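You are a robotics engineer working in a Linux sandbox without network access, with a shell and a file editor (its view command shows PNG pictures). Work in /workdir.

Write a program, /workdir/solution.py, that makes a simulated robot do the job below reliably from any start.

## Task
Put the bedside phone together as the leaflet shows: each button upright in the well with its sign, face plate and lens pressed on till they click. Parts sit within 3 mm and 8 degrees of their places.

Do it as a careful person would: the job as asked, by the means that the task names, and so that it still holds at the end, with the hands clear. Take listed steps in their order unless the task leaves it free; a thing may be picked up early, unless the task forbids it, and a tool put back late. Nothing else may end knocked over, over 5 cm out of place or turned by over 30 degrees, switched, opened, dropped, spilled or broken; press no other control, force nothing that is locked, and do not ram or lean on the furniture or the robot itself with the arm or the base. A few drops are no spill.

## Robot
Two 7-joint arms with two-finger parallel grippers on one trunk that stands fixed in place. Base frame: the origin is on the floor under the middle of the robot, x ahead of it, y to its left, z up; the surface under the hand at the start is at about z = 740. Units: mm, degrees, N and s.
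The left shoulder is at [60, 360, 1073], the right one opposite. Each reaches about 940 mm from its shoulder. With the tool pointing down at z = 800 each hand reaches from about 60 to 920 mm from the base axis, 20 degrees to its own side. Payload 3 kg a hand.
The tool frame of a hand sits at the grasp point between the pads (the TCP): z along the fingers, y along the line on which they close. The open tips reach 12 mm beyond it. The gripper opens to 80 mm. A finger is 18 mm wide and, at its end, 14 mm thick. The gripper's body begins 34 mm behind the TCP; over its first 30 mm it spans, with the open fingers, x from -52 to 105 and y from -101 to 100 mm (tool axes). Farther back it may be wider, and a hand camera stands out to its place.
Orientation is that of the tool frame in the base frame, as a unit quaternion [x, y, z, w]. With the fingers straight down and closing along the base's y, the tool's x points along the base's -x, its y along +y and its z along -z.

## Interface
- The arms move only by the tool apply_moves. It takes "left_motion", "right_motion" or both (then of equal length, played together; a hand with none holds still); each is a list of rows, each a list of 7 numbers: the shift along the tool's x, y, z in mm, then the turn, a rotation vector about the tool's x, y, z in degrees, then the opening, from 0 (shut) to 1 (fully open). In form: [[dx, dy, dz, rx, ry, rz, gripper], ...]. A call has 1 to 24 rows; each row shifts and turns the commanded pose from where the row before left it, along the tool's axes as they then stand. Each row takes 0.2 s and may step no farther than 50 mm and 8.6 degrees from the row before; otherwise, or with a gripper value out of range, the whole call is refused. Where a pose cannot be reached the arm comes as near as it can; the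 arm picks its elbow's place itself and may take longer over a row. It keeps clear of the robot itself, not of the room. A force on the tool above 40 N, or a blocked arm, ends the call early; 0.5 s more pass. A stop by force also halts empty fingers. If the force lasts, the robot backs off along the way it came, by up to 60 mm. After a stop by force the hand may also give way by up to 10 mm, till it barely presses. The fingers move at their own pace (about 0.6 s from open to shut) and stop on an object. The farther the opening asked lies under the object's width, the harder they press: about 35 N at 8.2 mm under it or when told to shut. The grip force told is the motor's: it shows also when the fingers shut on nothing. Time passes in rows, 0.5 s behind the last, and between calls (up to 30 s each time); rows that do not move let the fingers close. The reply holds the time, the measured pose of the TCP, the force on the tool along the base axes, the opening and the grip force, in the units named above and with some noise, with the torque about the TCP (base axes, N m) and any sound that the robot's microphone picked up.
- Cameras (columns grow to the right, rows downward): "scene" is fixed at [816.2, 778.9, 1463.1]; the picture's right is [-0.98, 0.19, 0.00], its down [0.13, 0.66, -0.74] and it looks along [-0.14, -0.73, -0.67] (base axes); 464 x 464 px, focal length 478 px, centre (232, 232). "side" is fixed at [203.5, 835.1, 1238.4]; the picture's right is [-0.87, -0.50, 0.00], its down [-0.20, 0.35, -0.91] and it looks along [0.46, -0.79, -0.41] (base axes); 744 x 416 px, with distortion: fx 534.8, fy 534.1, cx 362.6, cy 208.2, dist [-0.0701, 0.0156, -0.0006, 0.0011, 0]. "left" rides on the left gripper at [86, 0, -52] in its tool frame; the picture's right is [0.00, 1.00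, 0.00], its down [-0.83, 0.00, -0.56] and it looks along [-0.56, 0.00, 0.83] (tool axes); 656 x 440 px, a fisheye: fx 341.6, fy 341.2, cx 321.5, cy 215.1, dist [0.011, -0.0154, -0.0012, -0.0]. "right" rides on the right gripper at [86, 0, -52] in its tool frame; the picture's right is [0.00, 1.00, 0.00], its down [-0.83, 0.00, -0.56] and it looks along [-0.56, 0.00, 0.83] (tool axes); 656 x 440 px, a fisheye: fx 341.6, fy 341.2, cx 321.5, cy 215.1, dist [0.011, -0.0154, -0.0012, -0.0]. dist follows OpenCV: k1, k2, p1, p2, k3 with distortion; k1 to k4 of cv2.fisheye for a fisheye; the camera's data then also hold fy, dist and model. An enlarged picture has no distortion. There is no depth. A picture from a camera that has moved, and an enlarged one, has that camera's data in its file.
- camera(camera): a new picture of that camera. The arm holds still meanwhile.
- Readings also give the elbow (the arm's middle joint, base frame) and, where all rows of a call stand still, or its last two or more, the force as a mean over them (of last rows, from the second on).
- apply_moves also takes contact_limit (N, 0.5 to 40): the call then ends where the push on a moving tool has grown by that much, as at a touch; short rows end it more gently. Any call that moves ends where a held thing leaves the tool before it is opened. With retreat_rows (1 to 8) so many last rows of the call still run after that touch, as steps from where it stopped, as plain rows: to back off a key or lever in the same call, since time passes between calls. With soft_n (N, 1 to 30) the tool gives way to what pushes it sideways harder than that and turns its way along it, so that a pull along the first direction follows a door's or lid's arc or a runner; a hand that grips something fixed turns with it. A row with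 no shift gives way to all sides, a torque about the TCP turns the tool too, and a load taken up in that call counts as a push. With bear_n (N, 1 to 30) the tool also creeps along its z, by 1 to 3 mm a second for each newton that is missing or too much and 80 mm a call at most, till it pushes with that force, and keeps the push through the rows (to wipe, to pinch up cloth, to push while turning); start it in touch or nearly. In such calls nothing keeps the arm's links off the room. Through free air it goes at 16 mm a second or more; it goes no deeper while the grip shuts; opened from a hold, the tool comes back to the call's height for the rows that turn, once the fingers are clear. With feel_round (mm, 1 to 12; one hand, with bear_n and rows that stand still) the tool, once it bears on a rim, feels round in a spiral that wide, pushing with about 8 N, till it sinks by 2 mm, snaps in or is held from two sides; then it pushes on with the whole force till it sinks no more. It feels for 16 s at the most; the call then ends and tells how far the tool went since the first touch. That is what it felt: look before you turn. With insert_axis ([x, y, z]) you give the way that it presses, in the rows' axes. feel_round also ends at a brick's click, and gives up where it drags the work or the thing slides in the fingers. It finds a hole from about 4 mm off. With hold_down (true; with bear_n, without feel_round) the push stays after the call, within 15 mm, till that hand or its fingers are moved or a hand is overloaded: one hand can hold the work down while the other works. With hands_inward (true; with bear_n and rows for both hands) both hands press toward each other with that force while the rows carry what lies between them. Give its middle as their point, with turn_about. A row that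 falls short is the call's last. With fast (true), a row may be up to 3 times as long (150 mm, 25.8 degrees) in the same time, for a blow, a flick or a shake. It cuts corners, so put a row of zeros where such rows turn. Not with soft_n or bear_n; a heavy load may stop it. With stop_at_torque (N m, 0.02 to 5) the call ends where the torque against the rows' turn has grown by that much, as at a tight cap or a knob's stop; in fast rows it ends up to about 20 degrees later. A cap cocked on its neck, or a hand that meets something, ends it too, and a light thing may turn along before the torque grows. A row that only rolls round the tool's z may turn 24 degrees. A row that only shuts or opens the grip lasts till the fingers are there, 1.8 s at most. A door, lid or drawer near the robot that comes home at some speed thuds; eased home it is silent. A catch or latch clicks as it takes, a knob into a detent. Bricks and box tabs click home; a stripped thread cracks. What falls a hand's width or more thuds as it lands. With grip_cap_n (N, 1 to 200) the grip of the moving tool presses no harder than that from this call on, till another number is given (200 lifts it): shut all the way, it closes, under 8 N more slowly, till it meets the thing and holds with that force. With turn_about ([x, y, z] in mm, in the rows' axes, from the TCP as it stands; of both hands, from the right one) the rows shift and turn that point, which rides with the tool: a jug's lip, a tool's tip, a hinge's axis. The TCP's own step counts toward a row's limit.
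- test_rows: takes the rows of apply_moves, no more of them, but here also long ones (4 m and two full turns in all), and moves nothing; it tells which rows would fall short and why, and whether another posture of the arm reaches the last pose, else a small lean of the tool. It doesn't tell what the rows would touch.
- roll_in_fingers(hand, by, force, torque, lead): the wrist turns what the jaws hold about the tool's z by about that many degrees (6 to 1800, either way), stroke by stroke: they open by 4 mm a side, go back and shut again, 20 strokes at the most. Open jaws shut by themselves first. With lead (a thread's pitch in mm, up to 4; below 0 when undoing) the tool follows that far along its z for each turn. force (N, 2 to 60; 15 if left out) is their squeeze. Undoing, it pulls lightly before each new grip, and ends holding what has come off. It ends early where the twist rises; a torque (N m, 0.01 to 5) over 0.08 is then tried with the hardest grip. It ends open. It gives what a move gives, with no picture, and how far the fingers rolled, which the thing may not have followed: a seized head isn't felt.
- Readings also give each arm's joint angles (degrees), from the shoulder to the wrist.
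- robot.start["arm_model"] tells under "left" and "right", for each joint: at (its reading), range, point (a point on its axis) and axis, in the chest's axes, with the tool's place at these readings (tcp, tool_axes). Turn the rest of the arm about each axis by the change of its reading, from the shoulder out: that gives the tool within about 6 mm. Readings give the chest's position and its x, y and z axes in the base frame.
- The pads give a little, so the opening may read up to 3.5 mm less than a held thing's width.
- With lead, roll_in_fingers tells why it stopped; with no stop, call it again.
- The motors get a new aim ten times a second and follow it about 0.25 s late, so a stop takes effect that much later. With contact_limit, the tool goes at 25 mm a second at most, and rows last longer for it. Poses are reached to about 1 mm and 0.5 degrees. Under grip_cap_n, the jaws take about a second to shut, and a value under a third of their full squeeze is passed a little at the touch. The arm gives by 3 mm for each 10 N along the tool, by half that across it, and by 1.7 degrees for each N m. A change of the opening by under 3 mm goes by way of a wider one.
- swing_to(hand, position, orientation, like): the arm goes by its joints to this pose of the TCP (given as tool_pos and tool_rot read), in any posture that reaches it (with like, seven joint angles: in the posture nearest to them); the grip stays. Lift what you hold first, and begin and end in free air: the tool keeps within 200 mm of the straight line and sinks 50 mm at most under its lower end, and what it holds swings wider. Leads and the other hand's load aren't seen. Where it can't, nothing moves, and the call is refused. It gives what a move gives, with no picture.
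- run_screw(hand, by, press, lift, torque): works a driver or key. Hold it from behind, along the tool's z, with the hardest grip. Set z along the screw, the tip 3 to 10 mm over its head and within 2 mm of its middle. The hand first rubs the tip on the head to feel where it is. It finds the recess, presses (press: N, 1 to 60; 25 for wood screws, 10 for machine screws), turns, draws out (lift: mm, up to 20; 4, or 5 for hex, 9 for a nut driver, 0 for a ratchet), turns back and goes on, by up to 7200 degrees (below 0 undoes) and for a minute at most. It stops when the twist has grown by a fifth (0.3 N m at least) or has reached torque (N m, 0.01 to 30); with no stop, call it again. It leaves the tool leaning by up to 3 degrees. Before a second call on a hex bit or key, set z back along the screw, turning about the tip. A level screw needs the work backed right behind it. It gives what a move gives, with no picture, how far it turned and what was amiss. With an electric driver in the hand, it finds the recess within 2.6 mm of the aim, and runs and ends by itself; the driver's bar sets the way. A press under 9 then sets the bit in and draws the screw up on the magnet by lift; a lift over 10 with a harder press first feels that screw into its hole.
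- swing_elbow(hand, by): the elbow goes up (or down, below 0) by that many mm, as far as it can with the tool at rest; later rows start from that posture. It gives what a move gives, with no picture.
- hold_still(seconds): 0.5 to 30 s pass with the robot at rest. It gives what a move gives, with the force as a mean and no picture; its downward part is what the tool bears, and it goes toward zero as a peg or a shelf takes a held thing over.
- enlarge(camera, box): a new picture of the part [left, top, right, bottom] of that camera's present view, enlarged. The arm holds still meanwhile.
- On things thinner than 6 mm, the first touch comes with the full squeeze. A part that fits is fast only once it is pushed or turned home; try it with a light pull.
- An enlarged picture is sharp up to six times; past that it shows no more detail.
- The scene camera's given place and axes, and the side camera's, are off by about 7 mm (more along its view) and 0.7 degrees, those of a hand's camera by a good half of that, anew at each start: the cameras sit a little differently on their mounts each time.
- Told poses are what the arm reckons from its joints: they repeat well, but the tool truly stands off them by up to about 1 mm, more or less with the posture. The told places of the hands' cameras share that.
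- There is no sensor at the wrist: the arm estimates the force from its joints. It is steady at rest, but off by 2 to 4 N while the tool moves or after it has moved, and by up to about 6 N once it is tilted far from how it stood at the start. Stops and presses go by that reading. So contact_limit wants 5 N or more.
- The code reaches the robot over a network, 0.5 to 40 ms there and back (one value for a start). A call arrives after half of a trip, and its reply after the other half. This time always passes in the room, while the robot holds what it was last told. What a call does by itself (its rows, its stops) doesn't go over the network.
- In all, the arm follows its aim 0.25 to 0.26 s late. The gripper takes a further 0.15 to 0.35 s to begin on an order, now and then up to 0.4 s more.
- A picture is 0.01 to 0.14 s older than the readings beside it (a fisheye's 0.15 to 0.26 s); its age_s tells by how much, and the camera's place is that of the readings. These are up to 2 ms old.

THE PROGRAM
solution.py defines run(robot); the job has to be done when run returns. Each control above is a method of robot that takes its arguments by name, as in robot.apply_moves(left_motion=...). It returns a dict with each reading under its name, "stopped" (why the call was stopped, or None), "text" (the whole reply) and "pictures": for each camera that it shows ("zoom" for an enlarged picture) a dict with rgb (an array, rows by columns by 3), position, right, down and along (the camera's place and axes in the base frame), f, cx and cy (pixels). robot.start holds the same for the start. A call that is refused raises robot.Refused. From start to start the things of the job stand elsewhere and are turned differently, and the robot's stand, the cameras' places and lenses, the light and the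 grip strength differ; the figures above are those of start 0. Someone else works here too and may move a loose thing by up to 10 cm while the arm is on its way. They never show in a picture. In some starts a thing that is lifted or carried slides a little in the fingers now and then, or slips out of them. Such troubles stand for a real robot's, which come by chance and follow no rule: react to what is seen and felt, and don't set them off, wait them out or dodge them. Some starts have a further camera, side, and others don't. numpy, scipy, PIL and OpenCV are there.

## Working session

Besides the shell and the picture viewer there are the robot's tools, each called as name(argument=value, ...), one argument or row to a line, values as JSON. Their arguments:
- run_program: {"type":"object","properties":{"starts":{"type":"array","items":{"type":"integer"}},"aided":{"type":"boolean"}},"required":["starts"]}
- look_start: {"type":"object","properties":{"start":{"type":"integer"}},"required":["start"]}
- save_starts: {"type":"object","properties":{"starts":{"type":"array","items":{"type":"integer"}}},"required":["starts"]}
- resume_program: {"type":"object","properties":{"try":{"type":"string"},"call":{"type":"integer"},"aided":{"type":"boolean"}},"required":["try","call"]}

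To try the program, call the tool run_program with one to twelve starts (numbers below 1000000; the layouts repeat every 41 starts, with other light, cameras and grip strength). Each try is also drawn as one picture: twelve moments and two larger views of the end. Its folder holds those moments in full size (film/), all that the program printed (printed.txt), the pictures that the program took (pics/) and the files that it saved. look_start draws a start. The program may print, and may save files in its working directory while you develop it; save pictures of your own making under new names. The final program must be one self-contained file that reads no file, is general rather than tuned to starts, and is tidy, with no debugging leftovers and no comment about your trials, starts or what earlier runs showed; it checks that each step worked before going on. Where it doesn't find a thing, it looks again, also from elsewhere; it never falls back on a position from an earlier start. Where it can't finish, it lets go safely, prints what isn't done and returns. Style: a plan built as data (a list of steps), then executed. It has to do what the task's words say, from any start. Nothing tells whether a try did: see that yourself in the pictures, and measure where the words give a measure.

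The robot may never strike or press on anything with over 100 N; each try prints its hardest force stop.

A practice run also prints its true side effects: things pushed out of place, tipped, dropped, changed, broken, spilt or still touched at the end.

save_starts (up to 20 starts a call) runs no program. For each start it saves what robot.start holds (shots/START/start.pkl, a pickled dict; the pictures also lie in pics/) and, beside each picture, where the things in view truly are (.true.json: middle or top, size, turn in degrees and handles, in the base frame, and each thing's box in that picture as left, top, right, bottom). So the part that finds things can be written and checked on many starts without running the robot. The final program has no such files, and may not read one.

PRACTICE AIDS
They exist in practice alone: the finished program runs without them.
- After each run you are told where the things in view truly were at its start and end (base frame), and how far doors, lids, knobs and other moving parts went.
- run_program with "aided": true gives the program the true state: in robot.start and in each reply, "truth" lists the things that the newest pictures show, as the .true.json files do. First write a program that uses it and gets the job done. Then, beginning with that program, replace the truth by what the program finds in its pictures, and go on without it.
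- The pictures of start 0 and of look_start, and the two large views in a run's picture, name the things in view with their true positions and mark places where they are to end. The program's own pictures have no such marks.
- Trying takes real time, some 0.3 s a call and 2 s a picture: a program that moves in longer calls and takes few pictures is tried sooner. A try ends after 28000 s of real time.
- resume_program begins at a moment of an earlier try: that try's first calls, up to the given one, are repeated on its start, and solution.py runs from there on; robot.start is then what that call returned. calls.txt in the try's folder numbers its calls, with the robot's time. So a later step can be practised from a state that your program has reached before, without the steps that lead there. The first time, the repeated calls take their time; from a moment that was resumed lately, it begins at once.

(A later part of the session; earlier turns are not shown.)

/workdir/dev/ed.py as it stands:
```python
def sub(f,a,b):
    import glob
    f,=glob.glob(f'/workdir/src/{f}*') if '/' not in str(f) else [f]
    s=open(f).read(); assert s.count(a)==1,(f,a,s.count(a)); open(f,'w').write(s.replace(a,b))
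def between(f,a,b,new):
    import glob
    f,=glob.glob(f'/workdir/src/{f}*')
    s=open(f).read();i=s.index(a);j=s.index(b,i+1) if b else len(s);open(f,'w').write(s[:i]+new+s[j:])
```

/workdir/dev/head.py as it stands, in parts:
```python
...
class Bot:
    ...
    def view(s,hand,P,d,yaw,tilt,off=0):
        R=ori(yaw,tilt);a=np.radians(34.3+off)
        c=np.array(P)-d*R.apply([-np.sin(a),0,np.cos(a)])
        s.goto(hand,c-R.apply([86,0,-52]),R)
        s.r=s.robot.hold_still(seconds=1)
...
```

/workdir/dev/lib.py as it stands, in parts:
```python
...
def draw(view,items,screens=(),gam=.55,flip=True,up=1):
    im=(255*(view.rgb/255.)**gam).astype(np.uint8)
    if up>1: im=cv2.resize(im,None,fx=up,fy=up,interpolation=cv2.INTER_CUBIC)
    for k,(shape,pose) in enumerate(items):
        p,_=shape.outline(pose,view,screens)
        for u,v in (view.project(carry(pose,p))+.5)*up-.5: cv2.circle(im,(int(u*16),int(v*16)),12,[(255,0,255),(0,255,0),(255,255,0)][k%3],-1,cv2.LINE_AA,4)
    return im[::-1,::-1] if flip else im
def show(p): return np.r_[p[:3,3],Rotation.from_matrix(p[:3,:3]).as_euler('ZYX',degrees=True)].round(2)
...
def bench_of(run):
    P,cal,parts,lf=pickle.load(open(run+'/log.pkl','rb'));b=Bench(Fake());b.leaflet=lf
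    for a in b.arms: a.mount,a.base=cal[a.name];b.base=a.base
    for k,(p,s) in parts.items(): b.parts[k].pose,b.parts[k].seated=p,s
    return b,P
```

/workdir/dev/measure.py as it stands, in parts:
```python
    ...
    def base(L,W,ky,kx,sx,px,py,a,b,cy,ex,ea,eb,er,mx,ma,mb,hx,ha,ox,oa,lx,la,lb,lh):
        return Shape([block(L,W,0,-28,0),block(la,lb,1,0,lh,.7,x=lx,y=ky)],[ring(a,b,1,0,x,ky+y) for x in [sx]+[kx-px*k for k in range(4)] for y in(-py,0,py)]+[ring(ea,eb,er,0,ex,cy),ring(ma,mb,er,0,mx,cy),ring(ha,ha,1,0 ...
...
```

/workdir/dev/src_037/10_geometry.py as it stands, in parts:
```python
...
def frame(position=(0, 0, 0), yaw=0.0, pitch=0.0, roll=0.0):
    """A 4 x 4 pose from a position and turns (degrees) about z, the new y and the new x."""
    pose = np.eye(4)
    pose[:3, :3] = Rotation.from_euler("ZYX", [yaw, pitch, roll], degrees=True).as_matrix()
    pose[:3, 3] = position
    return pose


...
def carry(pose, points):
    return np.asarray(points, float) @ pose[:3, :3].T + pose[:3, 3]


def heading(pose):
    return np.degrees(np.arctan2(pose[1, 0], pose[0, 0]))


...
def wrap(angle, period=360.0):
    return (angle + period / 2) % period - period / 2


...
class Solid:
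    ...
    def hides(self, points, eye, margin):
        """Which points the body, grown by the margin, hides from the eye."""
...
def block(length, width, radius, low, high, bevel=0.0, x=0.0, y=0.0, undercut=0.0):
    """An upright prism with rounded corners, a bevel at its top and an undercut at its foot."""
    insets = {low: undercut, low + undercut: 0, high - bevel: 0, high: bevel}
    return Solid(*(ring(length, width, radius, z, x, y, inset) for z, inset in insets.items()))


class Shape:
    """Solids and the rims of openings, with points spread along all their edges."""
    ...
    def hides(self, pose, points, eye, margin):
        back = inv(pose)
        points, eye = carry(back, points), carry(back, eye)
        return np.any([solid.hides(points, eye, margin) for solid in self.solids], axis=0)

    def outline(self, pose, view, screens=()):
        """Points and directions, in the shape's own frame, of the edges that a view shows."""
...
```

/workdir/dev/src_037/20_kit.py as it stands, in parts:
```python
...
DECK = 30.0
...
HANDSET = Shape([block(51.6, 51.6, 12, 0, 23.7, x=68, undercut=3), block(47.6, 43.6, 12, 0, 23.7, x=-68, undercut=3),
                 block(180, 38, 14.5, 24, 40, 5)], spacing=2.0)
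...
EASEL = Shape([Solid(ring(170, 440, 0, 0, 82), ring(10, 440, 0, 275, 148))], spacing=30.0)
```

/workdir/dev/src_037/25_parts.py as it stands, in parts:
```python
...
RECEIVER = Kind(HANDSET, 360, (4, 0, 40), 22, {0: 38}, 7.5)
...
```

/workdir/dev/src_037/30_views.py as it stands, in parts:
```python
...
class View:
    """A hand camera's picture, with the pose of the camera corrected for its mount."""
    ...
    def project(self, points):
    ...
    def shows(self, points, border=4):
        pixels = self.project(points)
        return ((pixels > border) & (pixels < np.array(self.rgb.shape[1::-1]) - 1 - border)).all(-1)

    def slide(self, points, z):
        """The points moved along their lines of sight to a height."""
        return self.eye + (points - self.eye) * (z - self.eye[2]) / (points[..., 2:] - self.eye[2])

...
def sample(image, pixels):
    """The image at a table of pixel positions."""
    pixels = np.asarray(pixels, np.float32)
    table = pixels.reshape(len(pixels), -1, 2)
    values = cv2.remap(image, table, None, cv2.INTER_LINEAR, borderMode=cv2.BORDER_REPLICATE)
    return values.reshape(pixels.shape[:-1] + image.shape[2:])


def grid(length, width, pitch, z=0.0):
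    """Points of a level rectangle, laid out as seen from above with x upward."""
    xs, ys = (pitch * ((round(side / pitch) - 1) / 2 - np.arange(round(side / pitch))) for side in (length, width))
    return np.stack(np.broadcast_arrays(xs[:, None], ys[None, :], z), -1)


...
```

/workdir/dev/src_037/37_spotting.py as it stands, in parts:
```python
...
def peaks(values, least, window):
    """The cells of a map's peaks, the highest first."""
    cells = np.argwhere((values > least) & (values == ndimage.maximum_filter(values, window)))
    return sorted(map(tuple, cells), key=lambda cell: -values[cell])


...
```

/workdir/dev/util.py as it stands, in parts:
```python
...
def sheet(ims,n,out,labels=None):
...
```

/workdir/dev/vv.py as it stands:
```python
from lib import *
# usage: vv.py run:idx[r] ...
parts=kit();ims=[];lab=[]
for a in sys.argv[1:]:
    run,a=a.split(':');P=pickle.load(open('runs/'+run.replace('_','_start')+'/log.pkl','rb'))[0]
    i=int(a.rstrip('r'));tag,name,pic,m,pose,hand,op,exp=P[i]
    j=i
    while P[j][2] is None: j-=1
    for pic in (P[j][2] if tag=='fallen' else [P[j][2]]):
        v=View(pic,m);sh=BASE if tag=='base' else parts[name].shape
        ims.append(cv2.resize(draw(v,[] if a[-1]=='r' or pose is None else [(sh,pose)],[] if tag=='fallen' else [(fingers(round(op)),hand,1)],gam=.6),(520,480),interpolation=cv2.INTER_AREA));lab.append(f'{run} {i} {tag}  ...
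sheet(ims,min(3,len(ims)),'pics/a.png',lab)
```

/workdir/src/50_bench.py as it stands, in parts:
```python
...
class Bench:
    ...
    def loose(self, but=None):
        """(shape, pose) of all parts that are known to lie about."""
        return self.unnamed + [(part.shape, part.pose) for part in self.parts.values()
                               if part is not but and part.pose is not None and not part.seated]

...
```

```bash
cd /workdir; tail -12 runs/038_start33/printed.txt | cut -c1-200; cat dev/last.py; python - <<'E'
import glob,re
for r in sorted(glob.glob('runs/038_*')):
    L=[l for l in open(r+'/log.txt').read().split('\n') if l.startswith('handset')]
    k=max(i for i,l in enumerate(L) if 'TEST DROP' in l)
    print(r[5:])
    for l in L[k:k+3]:
        l=re.sub(r'^handset.*TEST DROP','..',l).replace('handset ','').replace('0.','.');l=re.sub(r'(pick#\d+ \S+?)\[.*?\]',r'\1',l);l=re.sub(r' n:\S+','',l)
        print('   ',l[:260])
E
```

```text
lay the handset in its cradle: TEST DROP
import sys,glob,cv2
sys.path.insert(0,'dev')
from util import sheet
R=sorted(r for a in sys.argv[1:] for r in glob.glob(a))
sheet([cv2.resize(cv2.imread(sorted(glob.glob(r+'/pics/*.png'))[-1])[::-1,::-1,::-1],(492,330)) for r in R],min(3,len(R)),'pics/a.png',R)
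038_start1
    .. rebase .76 seat#11 .22[-2.0 -.2 -.9 -.4 .6 -.0] large .30 .38 .36 .29 fallen#12 .17[-26 95 70] lean 28 seat#13 .20[-1.3 1.7 .3 .1 -.9 .2] large .18 .37 .35 .34 fallen#14 .15[-7 77 64] lean 24 seat#15 .16[1.9 -.3 .0 .2 -.2 .3] large .33 .26 .32 .28 fallen#16
038_start12
    .. rebase .73 seat#11 .20[-1.9 -.2 -.2 -.1 .2 -.0] large .36 .36 .30 .32 fallen#12 .15[-19 79 67] lean 18 seat#13 .18[-2.0 -.0 -.4 -.5 -.1 .7] large .29 .31 .20 .24 fallen#14 .20[-16 90 67] lean 23 seat#15 .16[.9 1.9 -.5 .6 -.1 .6] large .30 .30 .23 .31 fallen
038_start128
    .. rebase .74 large .59 .24 .51 .18
    @180 l [90 43] wNone pick#16 .51 grip 51.80 down 0 [1.4 -1.1 3.4] !! something is in its way rebase .74 large .65 .33 .60 .21
    @199 l [-90 -29] wNone pick#17 .61 grip 51.80 early [1.6 -.9 8.8] !! something is in its way rebase .74 large .67 .27 .62 .17
038_start14
    .. rebase .75 seat#14 .20[1.3 -.7 -.8 -1.0 1.0 .0] large .18 .44 .40 .15
    @158 l [-90 -31] wNone pick#15 .50 grip 51.80 down 0 [.2 -.1 -.1] large .35 .44 .50 .30
    @172 l [0 -3] wNone pick#16 .57 grip 51.50 down 0 [-.1 -.4 .7] large .33 .50 .54 .34
038_start17
    .. rebase .74 large .62 .25 .50 .23
    @304 l [90 50] wNone pick#18 .28 !! it isn't where it was rebase .74 large .64 .28 .52 .23
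    @313 l [90 50] wNone pick#19 .30 !! it isn't where it was rebase .75 large .63 .32 .49 .19
038_start20
    .. rebase .69 large .35 .44 .34 .38 large .38 .40 .35 .34 fallen#11 .25[-91 128 45] lean 11 large .29 .31 .29 .31 large .34 .39 .36 .36 fallen#12 .26[-92 128 45] lean 11 large .36 .36 .32 .32 large .45 .43 .37 .35 fallen#13 .24[-88 131 48] lean 18 large .36 .3
038_start22
    .. rebase .59 seat#9 .16[-1.6 -.6 -.6 -.5 .4 .0] fallen#10 .18[4 79 49] lean 1 seat#11 .18[-1.8 -.1 .2 .0 -.9 .5] fallen#12 .15[6 67 54] lean 23 seat#13 .15[1.6 -.1 -.5 .4 .2 .1] fallen#14 .15[10 64 52] lean 18 large .38 .18 .33 .34 large .27 .41 .24 .25 large
038_start25
    .. rebase .56 seat#24 .20[1.0 -.4 -.8 -.1 .6 -.4] fallen#25 .21[-12 77 67] lean 25 seat#26 .20[-.2 .0 -.5 -.3 -.1 .0] fallen#27 .15[-10 78 67] lean 25 seat#28 .16[-.2 1.9 -.2 .1 .5 .5] fallen#29 .14[-18 92 81] lean 14 large .36 .35 .41 .28
    @252 l [180 -1] wNone pick#30 .13 !! it isn't where it was rebase .56 large .44 .51 .40 .40 large .46 .33 .44 .44 fallen#31 .21[46 503 33] lean 7 large .23 .31 .32 .18 fallen#32 .20[47 505 31] lean 6 large .28 .45 .40 .41 fallen#33 .21[48 504 27] lean 7 large 
038_start3
    .. rebase .76 large .56 .44 .38 .40 fallen#12 .20[-60 160 52] lean 27 large .34 .25 .24 .22 fallen#13 .21[-61 160 53] lean 25 large .48 .44 .32 .35 fallen#14 .22[-47 173 44] lean 26 large .38 .35 .25 .27 large .34 .31 .26 .25 large .51 .43 .39 .34 large .31 .3
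038_start30
    .. rebase .80 seat#11 .21[2.0 .6 -.3 .9 -.1 -.2] large .21 .48 .44 .16
    @134 l [-90 -29] wNone pick#12 .64 grip 51.70 down 0 [.2 -.0 .1] large .33 .33 .32 .32 fallen#13 .24[-35 125 29] lean 20 large .54 .30 .56 .30
    @154 l [-0 0] wNone pick#14 .62 grip 51.50 early [1.9 1.0 1.6] !! something is in its way rebase .81 large .36 .35 .28 .28 fallen#15 .22[-62 143 70] lean 22 large .51 .29 .51 .33
038_start33
    .. rebase .58 seat#9 .20[-1.6 .1 -1.0 .2 1.0 -.0] fallen#10 .21[-11 71 48] lean 1 seat#11 .18[-1.6 2.1 -.9 .1 -.0 .6] fallen#12 .00 seat#13 .17[1.6 -2.0 -.6 -.2 .4 -.3] fallen#14 .20[-11 71 48] lean 1 large .36 .35 .36 .32 large .32 .30 .19 .20 large .43 .43 .
038_start38
    .. rebase .73 seat#17 .19[.2 .3 -.4 .1 .4 -.1] large .25 .46 .47 .41 !! no hand can take it there rebase .75 !! no hand can take it there rebase .74 !! no hand can take it there rebase .75 !! no hand can take it there rebase .74 !! no hand can take it there
```

```bash
cd /workdir; ls -la runs/038_start33 | head -20; tail -c 500 runs/038_start33/log.txt; tail -5 runs/038_start33/calls.txt; ls -la --time-style=full-iso runs/038_*/printed.txt | cut -c30-; ls -la --time-style=full-iso runs/038_start33/pics | tail -3
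python - <<'E'
import sys,glob,cv2
sys.path.insert(0,'dev')
from util import sheet
import numpy as np
R=sorted(glob.glob('runs/038_*'))
print(sorted(glob.glob(R[0]+'/film/*')))
E
```

```text
total 1372
drwxr-xr-x   4 agent agent    4096 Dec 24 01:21 .
drwxr-xr-x 138 agent agent    4096 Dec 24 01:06 ..
-rw-r--r--   1 agent agent    3468 Jan  1  1970 calls.txt
drwxr-xr-x   2 agent agent    4096 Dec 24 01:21 film
-rw-r--r--   1 agent agent 1274738 Jan  1  1970 film.png
-rw-r--r--   1 agent agent    1199 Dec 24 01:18 log.txt
drwxr-xr-x   2 agent agent    4096 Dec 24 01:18 pics
-rw-r--r--   1 agent agent      41 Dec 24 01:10 printed.txt
-rw-r--r--   1 agent agent   98280 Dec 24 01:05 solution.py
.2] seat#7 0.80[0.2 0.7 0.5 -0.0 -0.1 0.1]
handset @89 l [0 0] w38 pick#8 0.67[0.1 -0.2 0.0 0.0 0.0 0.0] grip 37.60 !! TEST DROP rebase 0.58 seat#9 0.20[-1.6 0.1 -1.0 0.2 1.0 -0.0] fallen#10 0.21[-11 71 48] lean 1 seat#11 0.18[-1.6 2.1 -0.9 0.1 -0.0 0.6] fallen#12 0.00 seat#13 0.17[1.6 -2.0 -0.6 -0.2 0.4 -0.3] fallen#14 0.20[-11 71 48] lean 1 large 0.36 0.35 0.36 0.32 large 0.32 0.30 0.19 0.20 large 0.43 0.43 0.38 0.40 large 0.41 0.42 0.40 0.37 large 0.31 0.27 0.21 0.20 large 0.30 0.27 0.24 0.23162 321.2 s apply_moves
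163 321.3 s enlarge
164 330.6 s apply_moves
165 330.6 s enlarge
166 334.0 s enlarge
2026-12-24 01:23:55.771778832 +0000 runs/038_start1/printed.txt
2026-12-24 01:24:34.747780696 +0000 runs/038_start12/printed.txt
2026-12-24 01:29:04.735793603 +0000 runs/038_start128/printed.txt
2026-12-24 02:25:51.343956460 +0000 runs/038_start14/printed.txt
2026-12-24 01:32:43.945064484 +0000 runs/038_start17/printed.txt
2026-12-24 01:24:50.463781447 +0000 runs/038_start20/printed.txt
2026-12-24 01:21:28.047771770 +0000 runs/038_start22/printed.txt
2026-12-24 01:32:06.823802308 +0000 runs/038_start25/printed.txt
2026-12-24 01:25:23.907783046 +0000 runs/038_start3/printed.txt
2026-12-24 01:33:03.933608649 +0000 runs/038_start30/printed.txt
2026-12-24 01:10:52.353770163 +0000 runs/038_start33/printed.txt
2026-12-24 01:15:10.891753740 +0000 runs/038_start38/printed.txt
-rw-r--r-- 1 agent agent 633970 1970-01-01 00:00:00.000000000 +0000 196_zoom.png
-rw-r--r-- 1 agent agent    196 1970-01-01 00:00:00.000000000 +0000 197_zoom.json
-rw-r--r-- 1 agent agent 600899 1970-01-01 00:00:00.000000000 +0000 197_zoom.png
['runs/038_start1/film/00_0s.png', 'runs/038_start1/film/01_22s.png', 'runs/038_start1/film/02_59s.png', 'runs/038_start1/film/03_77s.png', 'runs/038_start1/film/04_104s.png', 'runs/038_start1/film/05_125s.png', 'runs/038_start1/film/06_159s.png', 'runs/038_start1/film/07_189s.png', 'runs/038_start1/film/08_225s.png', 'runs/038_start1/film/09_276s.png', 'runs/038_start1/film/10_353s.png', 'runs/038_start1/film/11_418s.png']
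```

```bash
cd /workdir; free -m; cat /sys/fs/cgroup/memory.max /sys/fs/cgroup/memory.events /sys/fs/cgroup/memory.peak 2>/dev/null; nproc; df -h /workdir | tail -1; du -sh runs
python - <<'E'
import sys,glob,cv2
sys.path.insert(0,'dev')
from util import sheet
R=sorted(glob.glob('runs/038_*'))
ims=[cv2.imread(sorted(glob.glob(r+'/film/*.png'))[-1])[:,:,::-1] for r in R]
print(ims[0].shape)
sheet([cv2.resize(i,(464,464)) for i in ims],4,'pics/a.png',R)
E
```

```text
               total        used        free      shared  buff/cache   available
Mem:            3984         377        3200          13         649        3607
Swap:              0           0           0
2
/dev/vda        252G   19G   63G  23% /
17G	runs
(400, 640, 3)
```

View /workdir/pics/a.png

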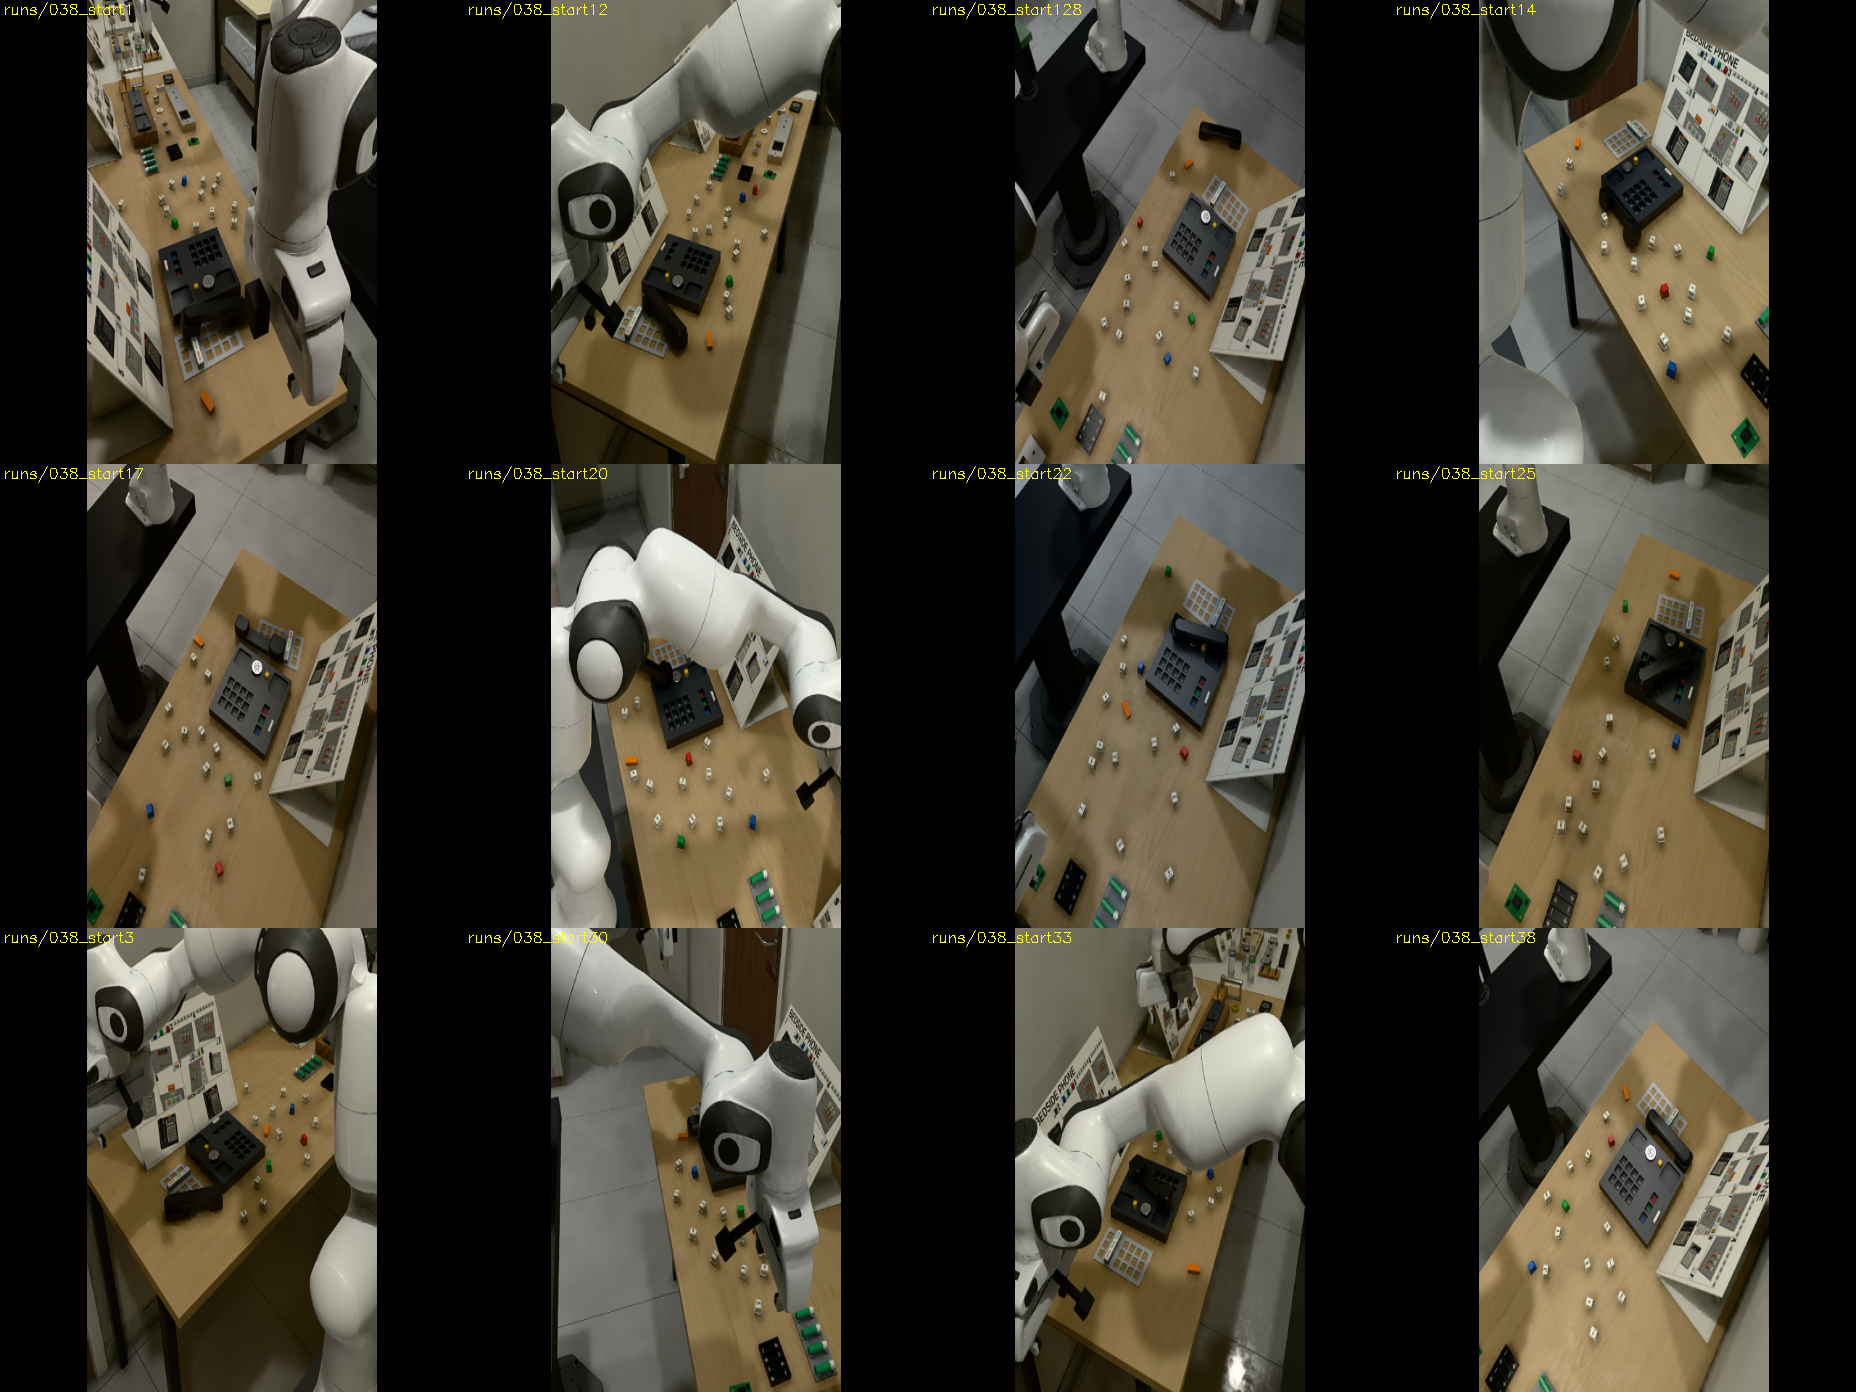

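View /workdir/pics/a.png

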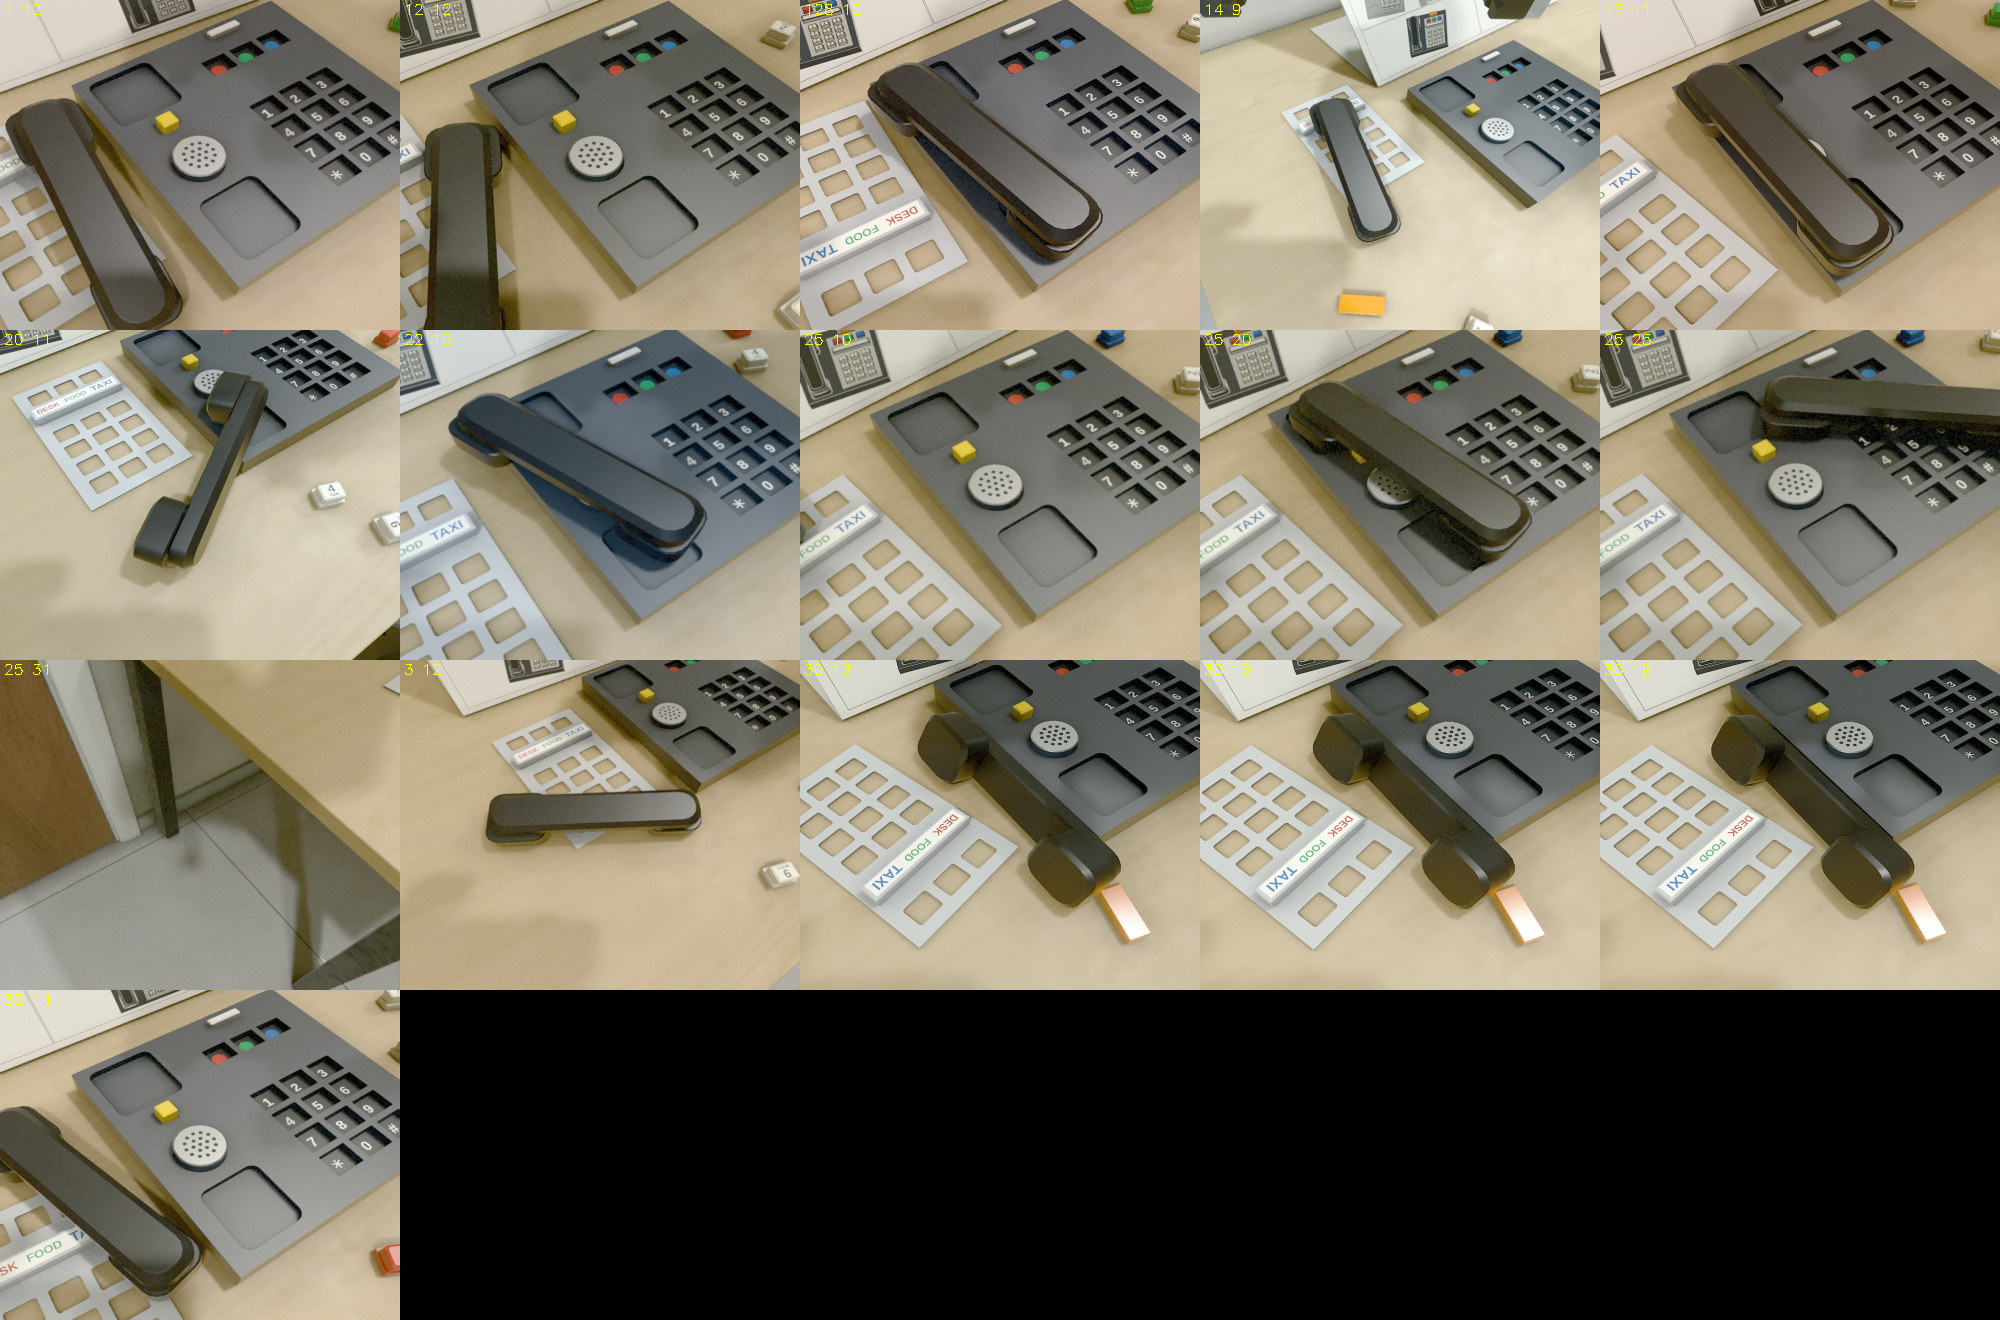

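```bash
cd /workdir; cat > dev/f2.py <<'E'
from lib import *
for r in sys.argv[1:]:
    b,P=bench_of('runs/'+r.replace('_','_start'))
    print(r,b.base[:3,3],[ (i,*show(inv(b.base)@e[4]@frame(HANDSET.middle)).round().astype(int).tolist()) for i,e in enumerate(P) if e[0]=='pick' and e[1]=='handset'][:16])
E
python dev/f2.py 038_14 038_128 038_30 038_17 038_25; grep handset runs/038_start14/log.txt | sed -n 3,9p | cut -c1-200; python dev/vv.py 038_14:16 038_14:17 038_14:18 038_17:18 038_17:18r 038_128:16
```

```text
038_14 [675.25  70.68 740.1 ] [(8, 100, 326, 19, -4, 0, 0), (13, 43, 218, 19, -15, 0, 0), (15, 8, 238, 19, -8, 0, 180), (16, 40, 122, 24, -180, -2, -108), (17, -126, -3, 23, -89, -1, -100), (18, -125, -42, 23, -89, -1, -100), (19, -126, -2, 23, -89, -2, -101), (20, -125, -42, 23, -89, -1, -100), (21, -125, -2, 23, -90, -1, -100), (22, -125, -42, 23, -89, -1, -99), (23, -125, -1, 23, -89, -1, -100), (24, -125, -2, 23, -89, -1, -100), (25, -125, -2, 23, -90, -1, -99), (26, -125, -2, 23, -90, -1, -99), (27, -125, -2, 23, -89, -2, -101), (28, -126, -41, 23, -90, -2, -102)]
038_128 [774.6   19.79 741.01] [(8, -70, 327, 18, 157, 0, 0), (9, -68, 202, 18, 56, 0, 0), (10, -68, 201, 18, 57, 0, 0), (13, -5, 76, 47, 7, 0, 0), (14, -90, 332, 18, 0, 0, 0), (15, -71, 268, 18, 0, 0, 0), (16, -67, 309, 18, 12, 0, 180), (17, -68, 313, 18, 11, 0, 180), (18, -61, 317, 18, 11, 0, 180), (19, 11, 293, 18, 11, 0, 180)]
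038_30 [775.13  69.75 740.42] [(8, 77, 330, 20, -5, 0, 0), (9, 141, 324, 20, -5, 0, 0), (10, 94, 324, 20, -5, 0, 0), (12, 37, 200, 20, -59, 0, -180), (14, -41, 122, 25, 0, 0, 115), (16, -40, 123, 25, 0, 0, 116), (17, -41, 123, 25, -1, -1, 113), (18, -41, 123, 24, 0, 0, 120), (20, -41, 124, 24, 1, 0, 120), (21, -40, 123, 24, 1, 0, 120)]
038_17 [724.37  20.08 739.52] [(8, 22, 322, 19, -17, 0, 0), (9, 30, 208, 19, -1, 0, 0), (12, -4, 78, 48, 0, 0, 0), (13, -178, 119, 19, -180, 0, 0), (14, -178, 128, 19, -116, 0, -180), (15, -38, 120, 23, -178, -2, -106), (16, -168, 291, 19, 142, 0, 0), (17, -93, 203, 19, 73, 0, 0), (18, -43, 138, 19, 4, 0, 180), (19, -44, 139, 19, 6, 0, 180), (20, -45, 138, 19, 5, 0, 180), (21, -45, 141, 19, 4, 0, 180)]
038_25 [723.69 170.36 740.47] [(8, 90, 299, 18, -5, 0, 0), (15, 42, 280, 18, -79, 0, 180), (16, -40, -124, 22, 178, -2, 105), (17, 19, -249, 18, 126, 0, 0), (18, -11, -272, 18, 126, 0, 0), (21, -3, 52, 47, 10, 0, 0), (22, 11, -252, 18, 134, 0, 0), (23, 5, -185, 18, 134, 0, 0), (30, -5, 499, 23, 86, 0, -114)]
handset @158 l [-90 -31] wNone pick#15 0.50[-3.1 0.7 0.0 0.0 -0.0 -0.1] grip 51.80 down 0 [0.2 -0.1 -0.1] large 0.35 0.44 0.50 0.30
handset @172 l [0 -3] wNone pick#16 0.57[-0.4 0.0 -0.2 -0.0 0.4 0.1] grip 51.50 down 0 [-0.1 -0.4 0.7] large 0.33 0.50 0.54 0.34
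handset @185 l [180 5] wNone pick#17 0.47[-0.8 0.1 -0.6 -0.0 0.2 0.0] grip 51.70 down 0 [0.1 0.1 0.1] large 0.23 0.52 0.54 0.34
handset @200 l [180 5] wNone pick#18 0.47[-0.8 0.1 -0.6 -0.0 0.2 0.0] grip 51.70 down 0 [0.4 0.3 -0.2] large 0.24 0.49 0.52 0.35
handset @215 l [180 6] wNone pick#19 0.46[-0.9 0.1 -0.7 0.0 -0.1 -0.0] grip 51.70 down 0 [0.1 -0.2 0.3] large 0.26 0.52 0.55 0.37
handset @230 l [180 5] wNone pick#20 0.48[-0.9 0.1 -0.7 -0.0 0.1 0.0] grip 51.70 down 0 [-0.1 -0.3 0.5] large 0.28 0.40 0.52 0.30
handset @245 l [-180 5] wNone pick#21 0.47[-1.1 0.1 -0.9 -0.0 0.6 0.1] grip 51.70 down 0 [0.2 0.4 0.4] !! no hand can take it to its place rebase 0.75 large 0.28 0.52 0.56 0.37
```

View /workdir/pics/a.png

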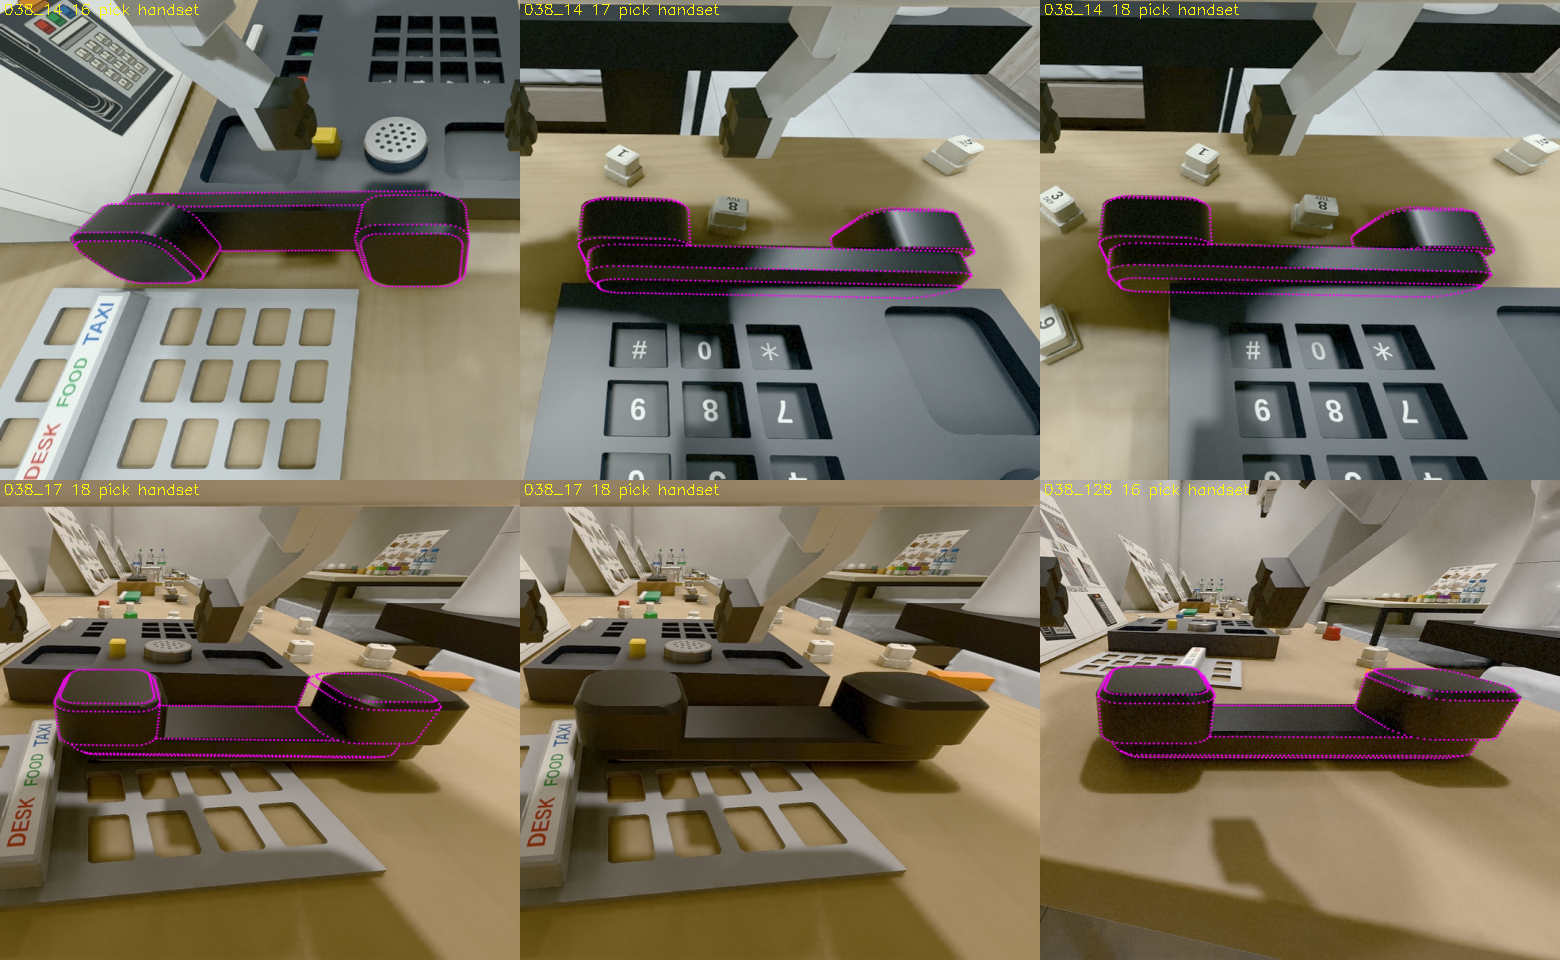

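```bash
cd /workdir; python - <<'E'
import sys;sys.path.insert(0,'dev')
from ed import *
between('38','def landings','def locate','''def strips(view, middle, width, bodies):
    """Level poses, at the height of a point, between the clearest pairs of long edges that are none of the bodies'."""
    free = np.ones(view.rgb.shape[:2], np.float32)
    for shape, pose in bodies:
        for pixel in view.project(carry(pose, shape.outline(pose, view)[0])).astype(int):
            cv2.circle(free, pixel.tolist(), round(2.5 * view.focal[0] / norm(middle - view.eye)), 0, -1)
    found = []
    for yaw in range(0, 180, 2):
        points = carry(frame(middle, yaw), grid(420, 420, 1))
        pixels = view.project(points)
        slope = norm(np.gradient(cv2.blur(sample(view.tones, pixels), (1, 15)), axis=1), axis=2)
        slope -= cv2.erode(slope, np.ones((1, 7)))
        clear = cv2.blur(slope / (slope + 1.5) * sample(free, pixels) * view.shows(points), (1, 130))
        clear = np.pad(cv2.dilate(clear, np.ones((1, 13))), ((0, 0), (width // 2,) * 2))
        pairs = np.sqrt(np.abs(clear[:, :len(points)] * clear[:, -len(points):]))[::4, ::4]
        found += [(pairs[cell], frame(points[::4, ::4][cell], yaw)) for cell in peaks(pairs, 0.3, 15)[:6]]
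    poses = []
    for _, pose in sorted(found, key=lambda item: -item[0]):
        if all(norm((pose - other)[:2, 3]) > 30 or abs(wrap(heading(pose) - heading(other), 180)) > 9 for other in poses):
            poses.append(pose)
    return poses


def landings(view, kind, strip, table):
    """Poses in which a large part may have come down along a strip: on the table, on the base or leaning on it."""
    rolls = range(0, 360, 20) if kind is RECEIVER else (-20, 0, 20, 180)
    return [frame(view.slide(strip[:3, 3], table + z), heading(strip) + end + turn, pitch, roll) @ frame(-kind.shape.middle)
            for z, pitch in ((kind.shape.middle[2], 0), (DECK + kind.shape.middle[2], 0), (40, -12), (40, 12))
            for end in (0, 180) for turn in ((-5, 0, 5) if pitch else (0,)) for roll in rolls]


''')
E
cat > dev/f3.py <<'E'
from lib import *
import time
C=sys.argv[1:] or '038_1:12 038_12:12 038_128:12 038_14:9 038_17:11 038_20:11 038_22:10 038_25:20 038_25:25 038_3:12 038_30:13 038_38:14 037_128:100 033_33:95 038_25:10'.split()
ims=[];lab=[]
for c in C:
    r,i=c.split(':');b,P=bench_of('runs/'+r.replace('_','_start'));e=P[int(i)]
    views=[View(p,e[3]) for p in e[2]];base=e[7];part=b.parts[e[1]]
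    for n,p in b.parts.items(): p.seated=n in e[6]
    part.pose=None;arm=b.arms[0];arm.base=base
    mid=np.r_[e[5][:2,3],base[2,3]+40];t=time.time()
    S=[s for s in strips(views[0],mid,42 if e[1]=='handset' else 96,[(b.phone,base)]+b.loose()) if not EASEL.hides(b.leaflet,s[None,:3,3],views[0].eye,0)[0]][:4]
    bar=Shape([block(130,38,0,-.1,0)],spacing=2.)
    ims.append(cv2.resize(draw(views[0],[(bar,s) for s in S[:3]],gam=.5),(400,330),interpolation=cv2.INTER_AREA));lab.append(c)
print(time.time()-t)
sheet(ims,5,'pics/a.png',lab)
E
python dev/f3.py
```

```text
2.2099616527557373
```

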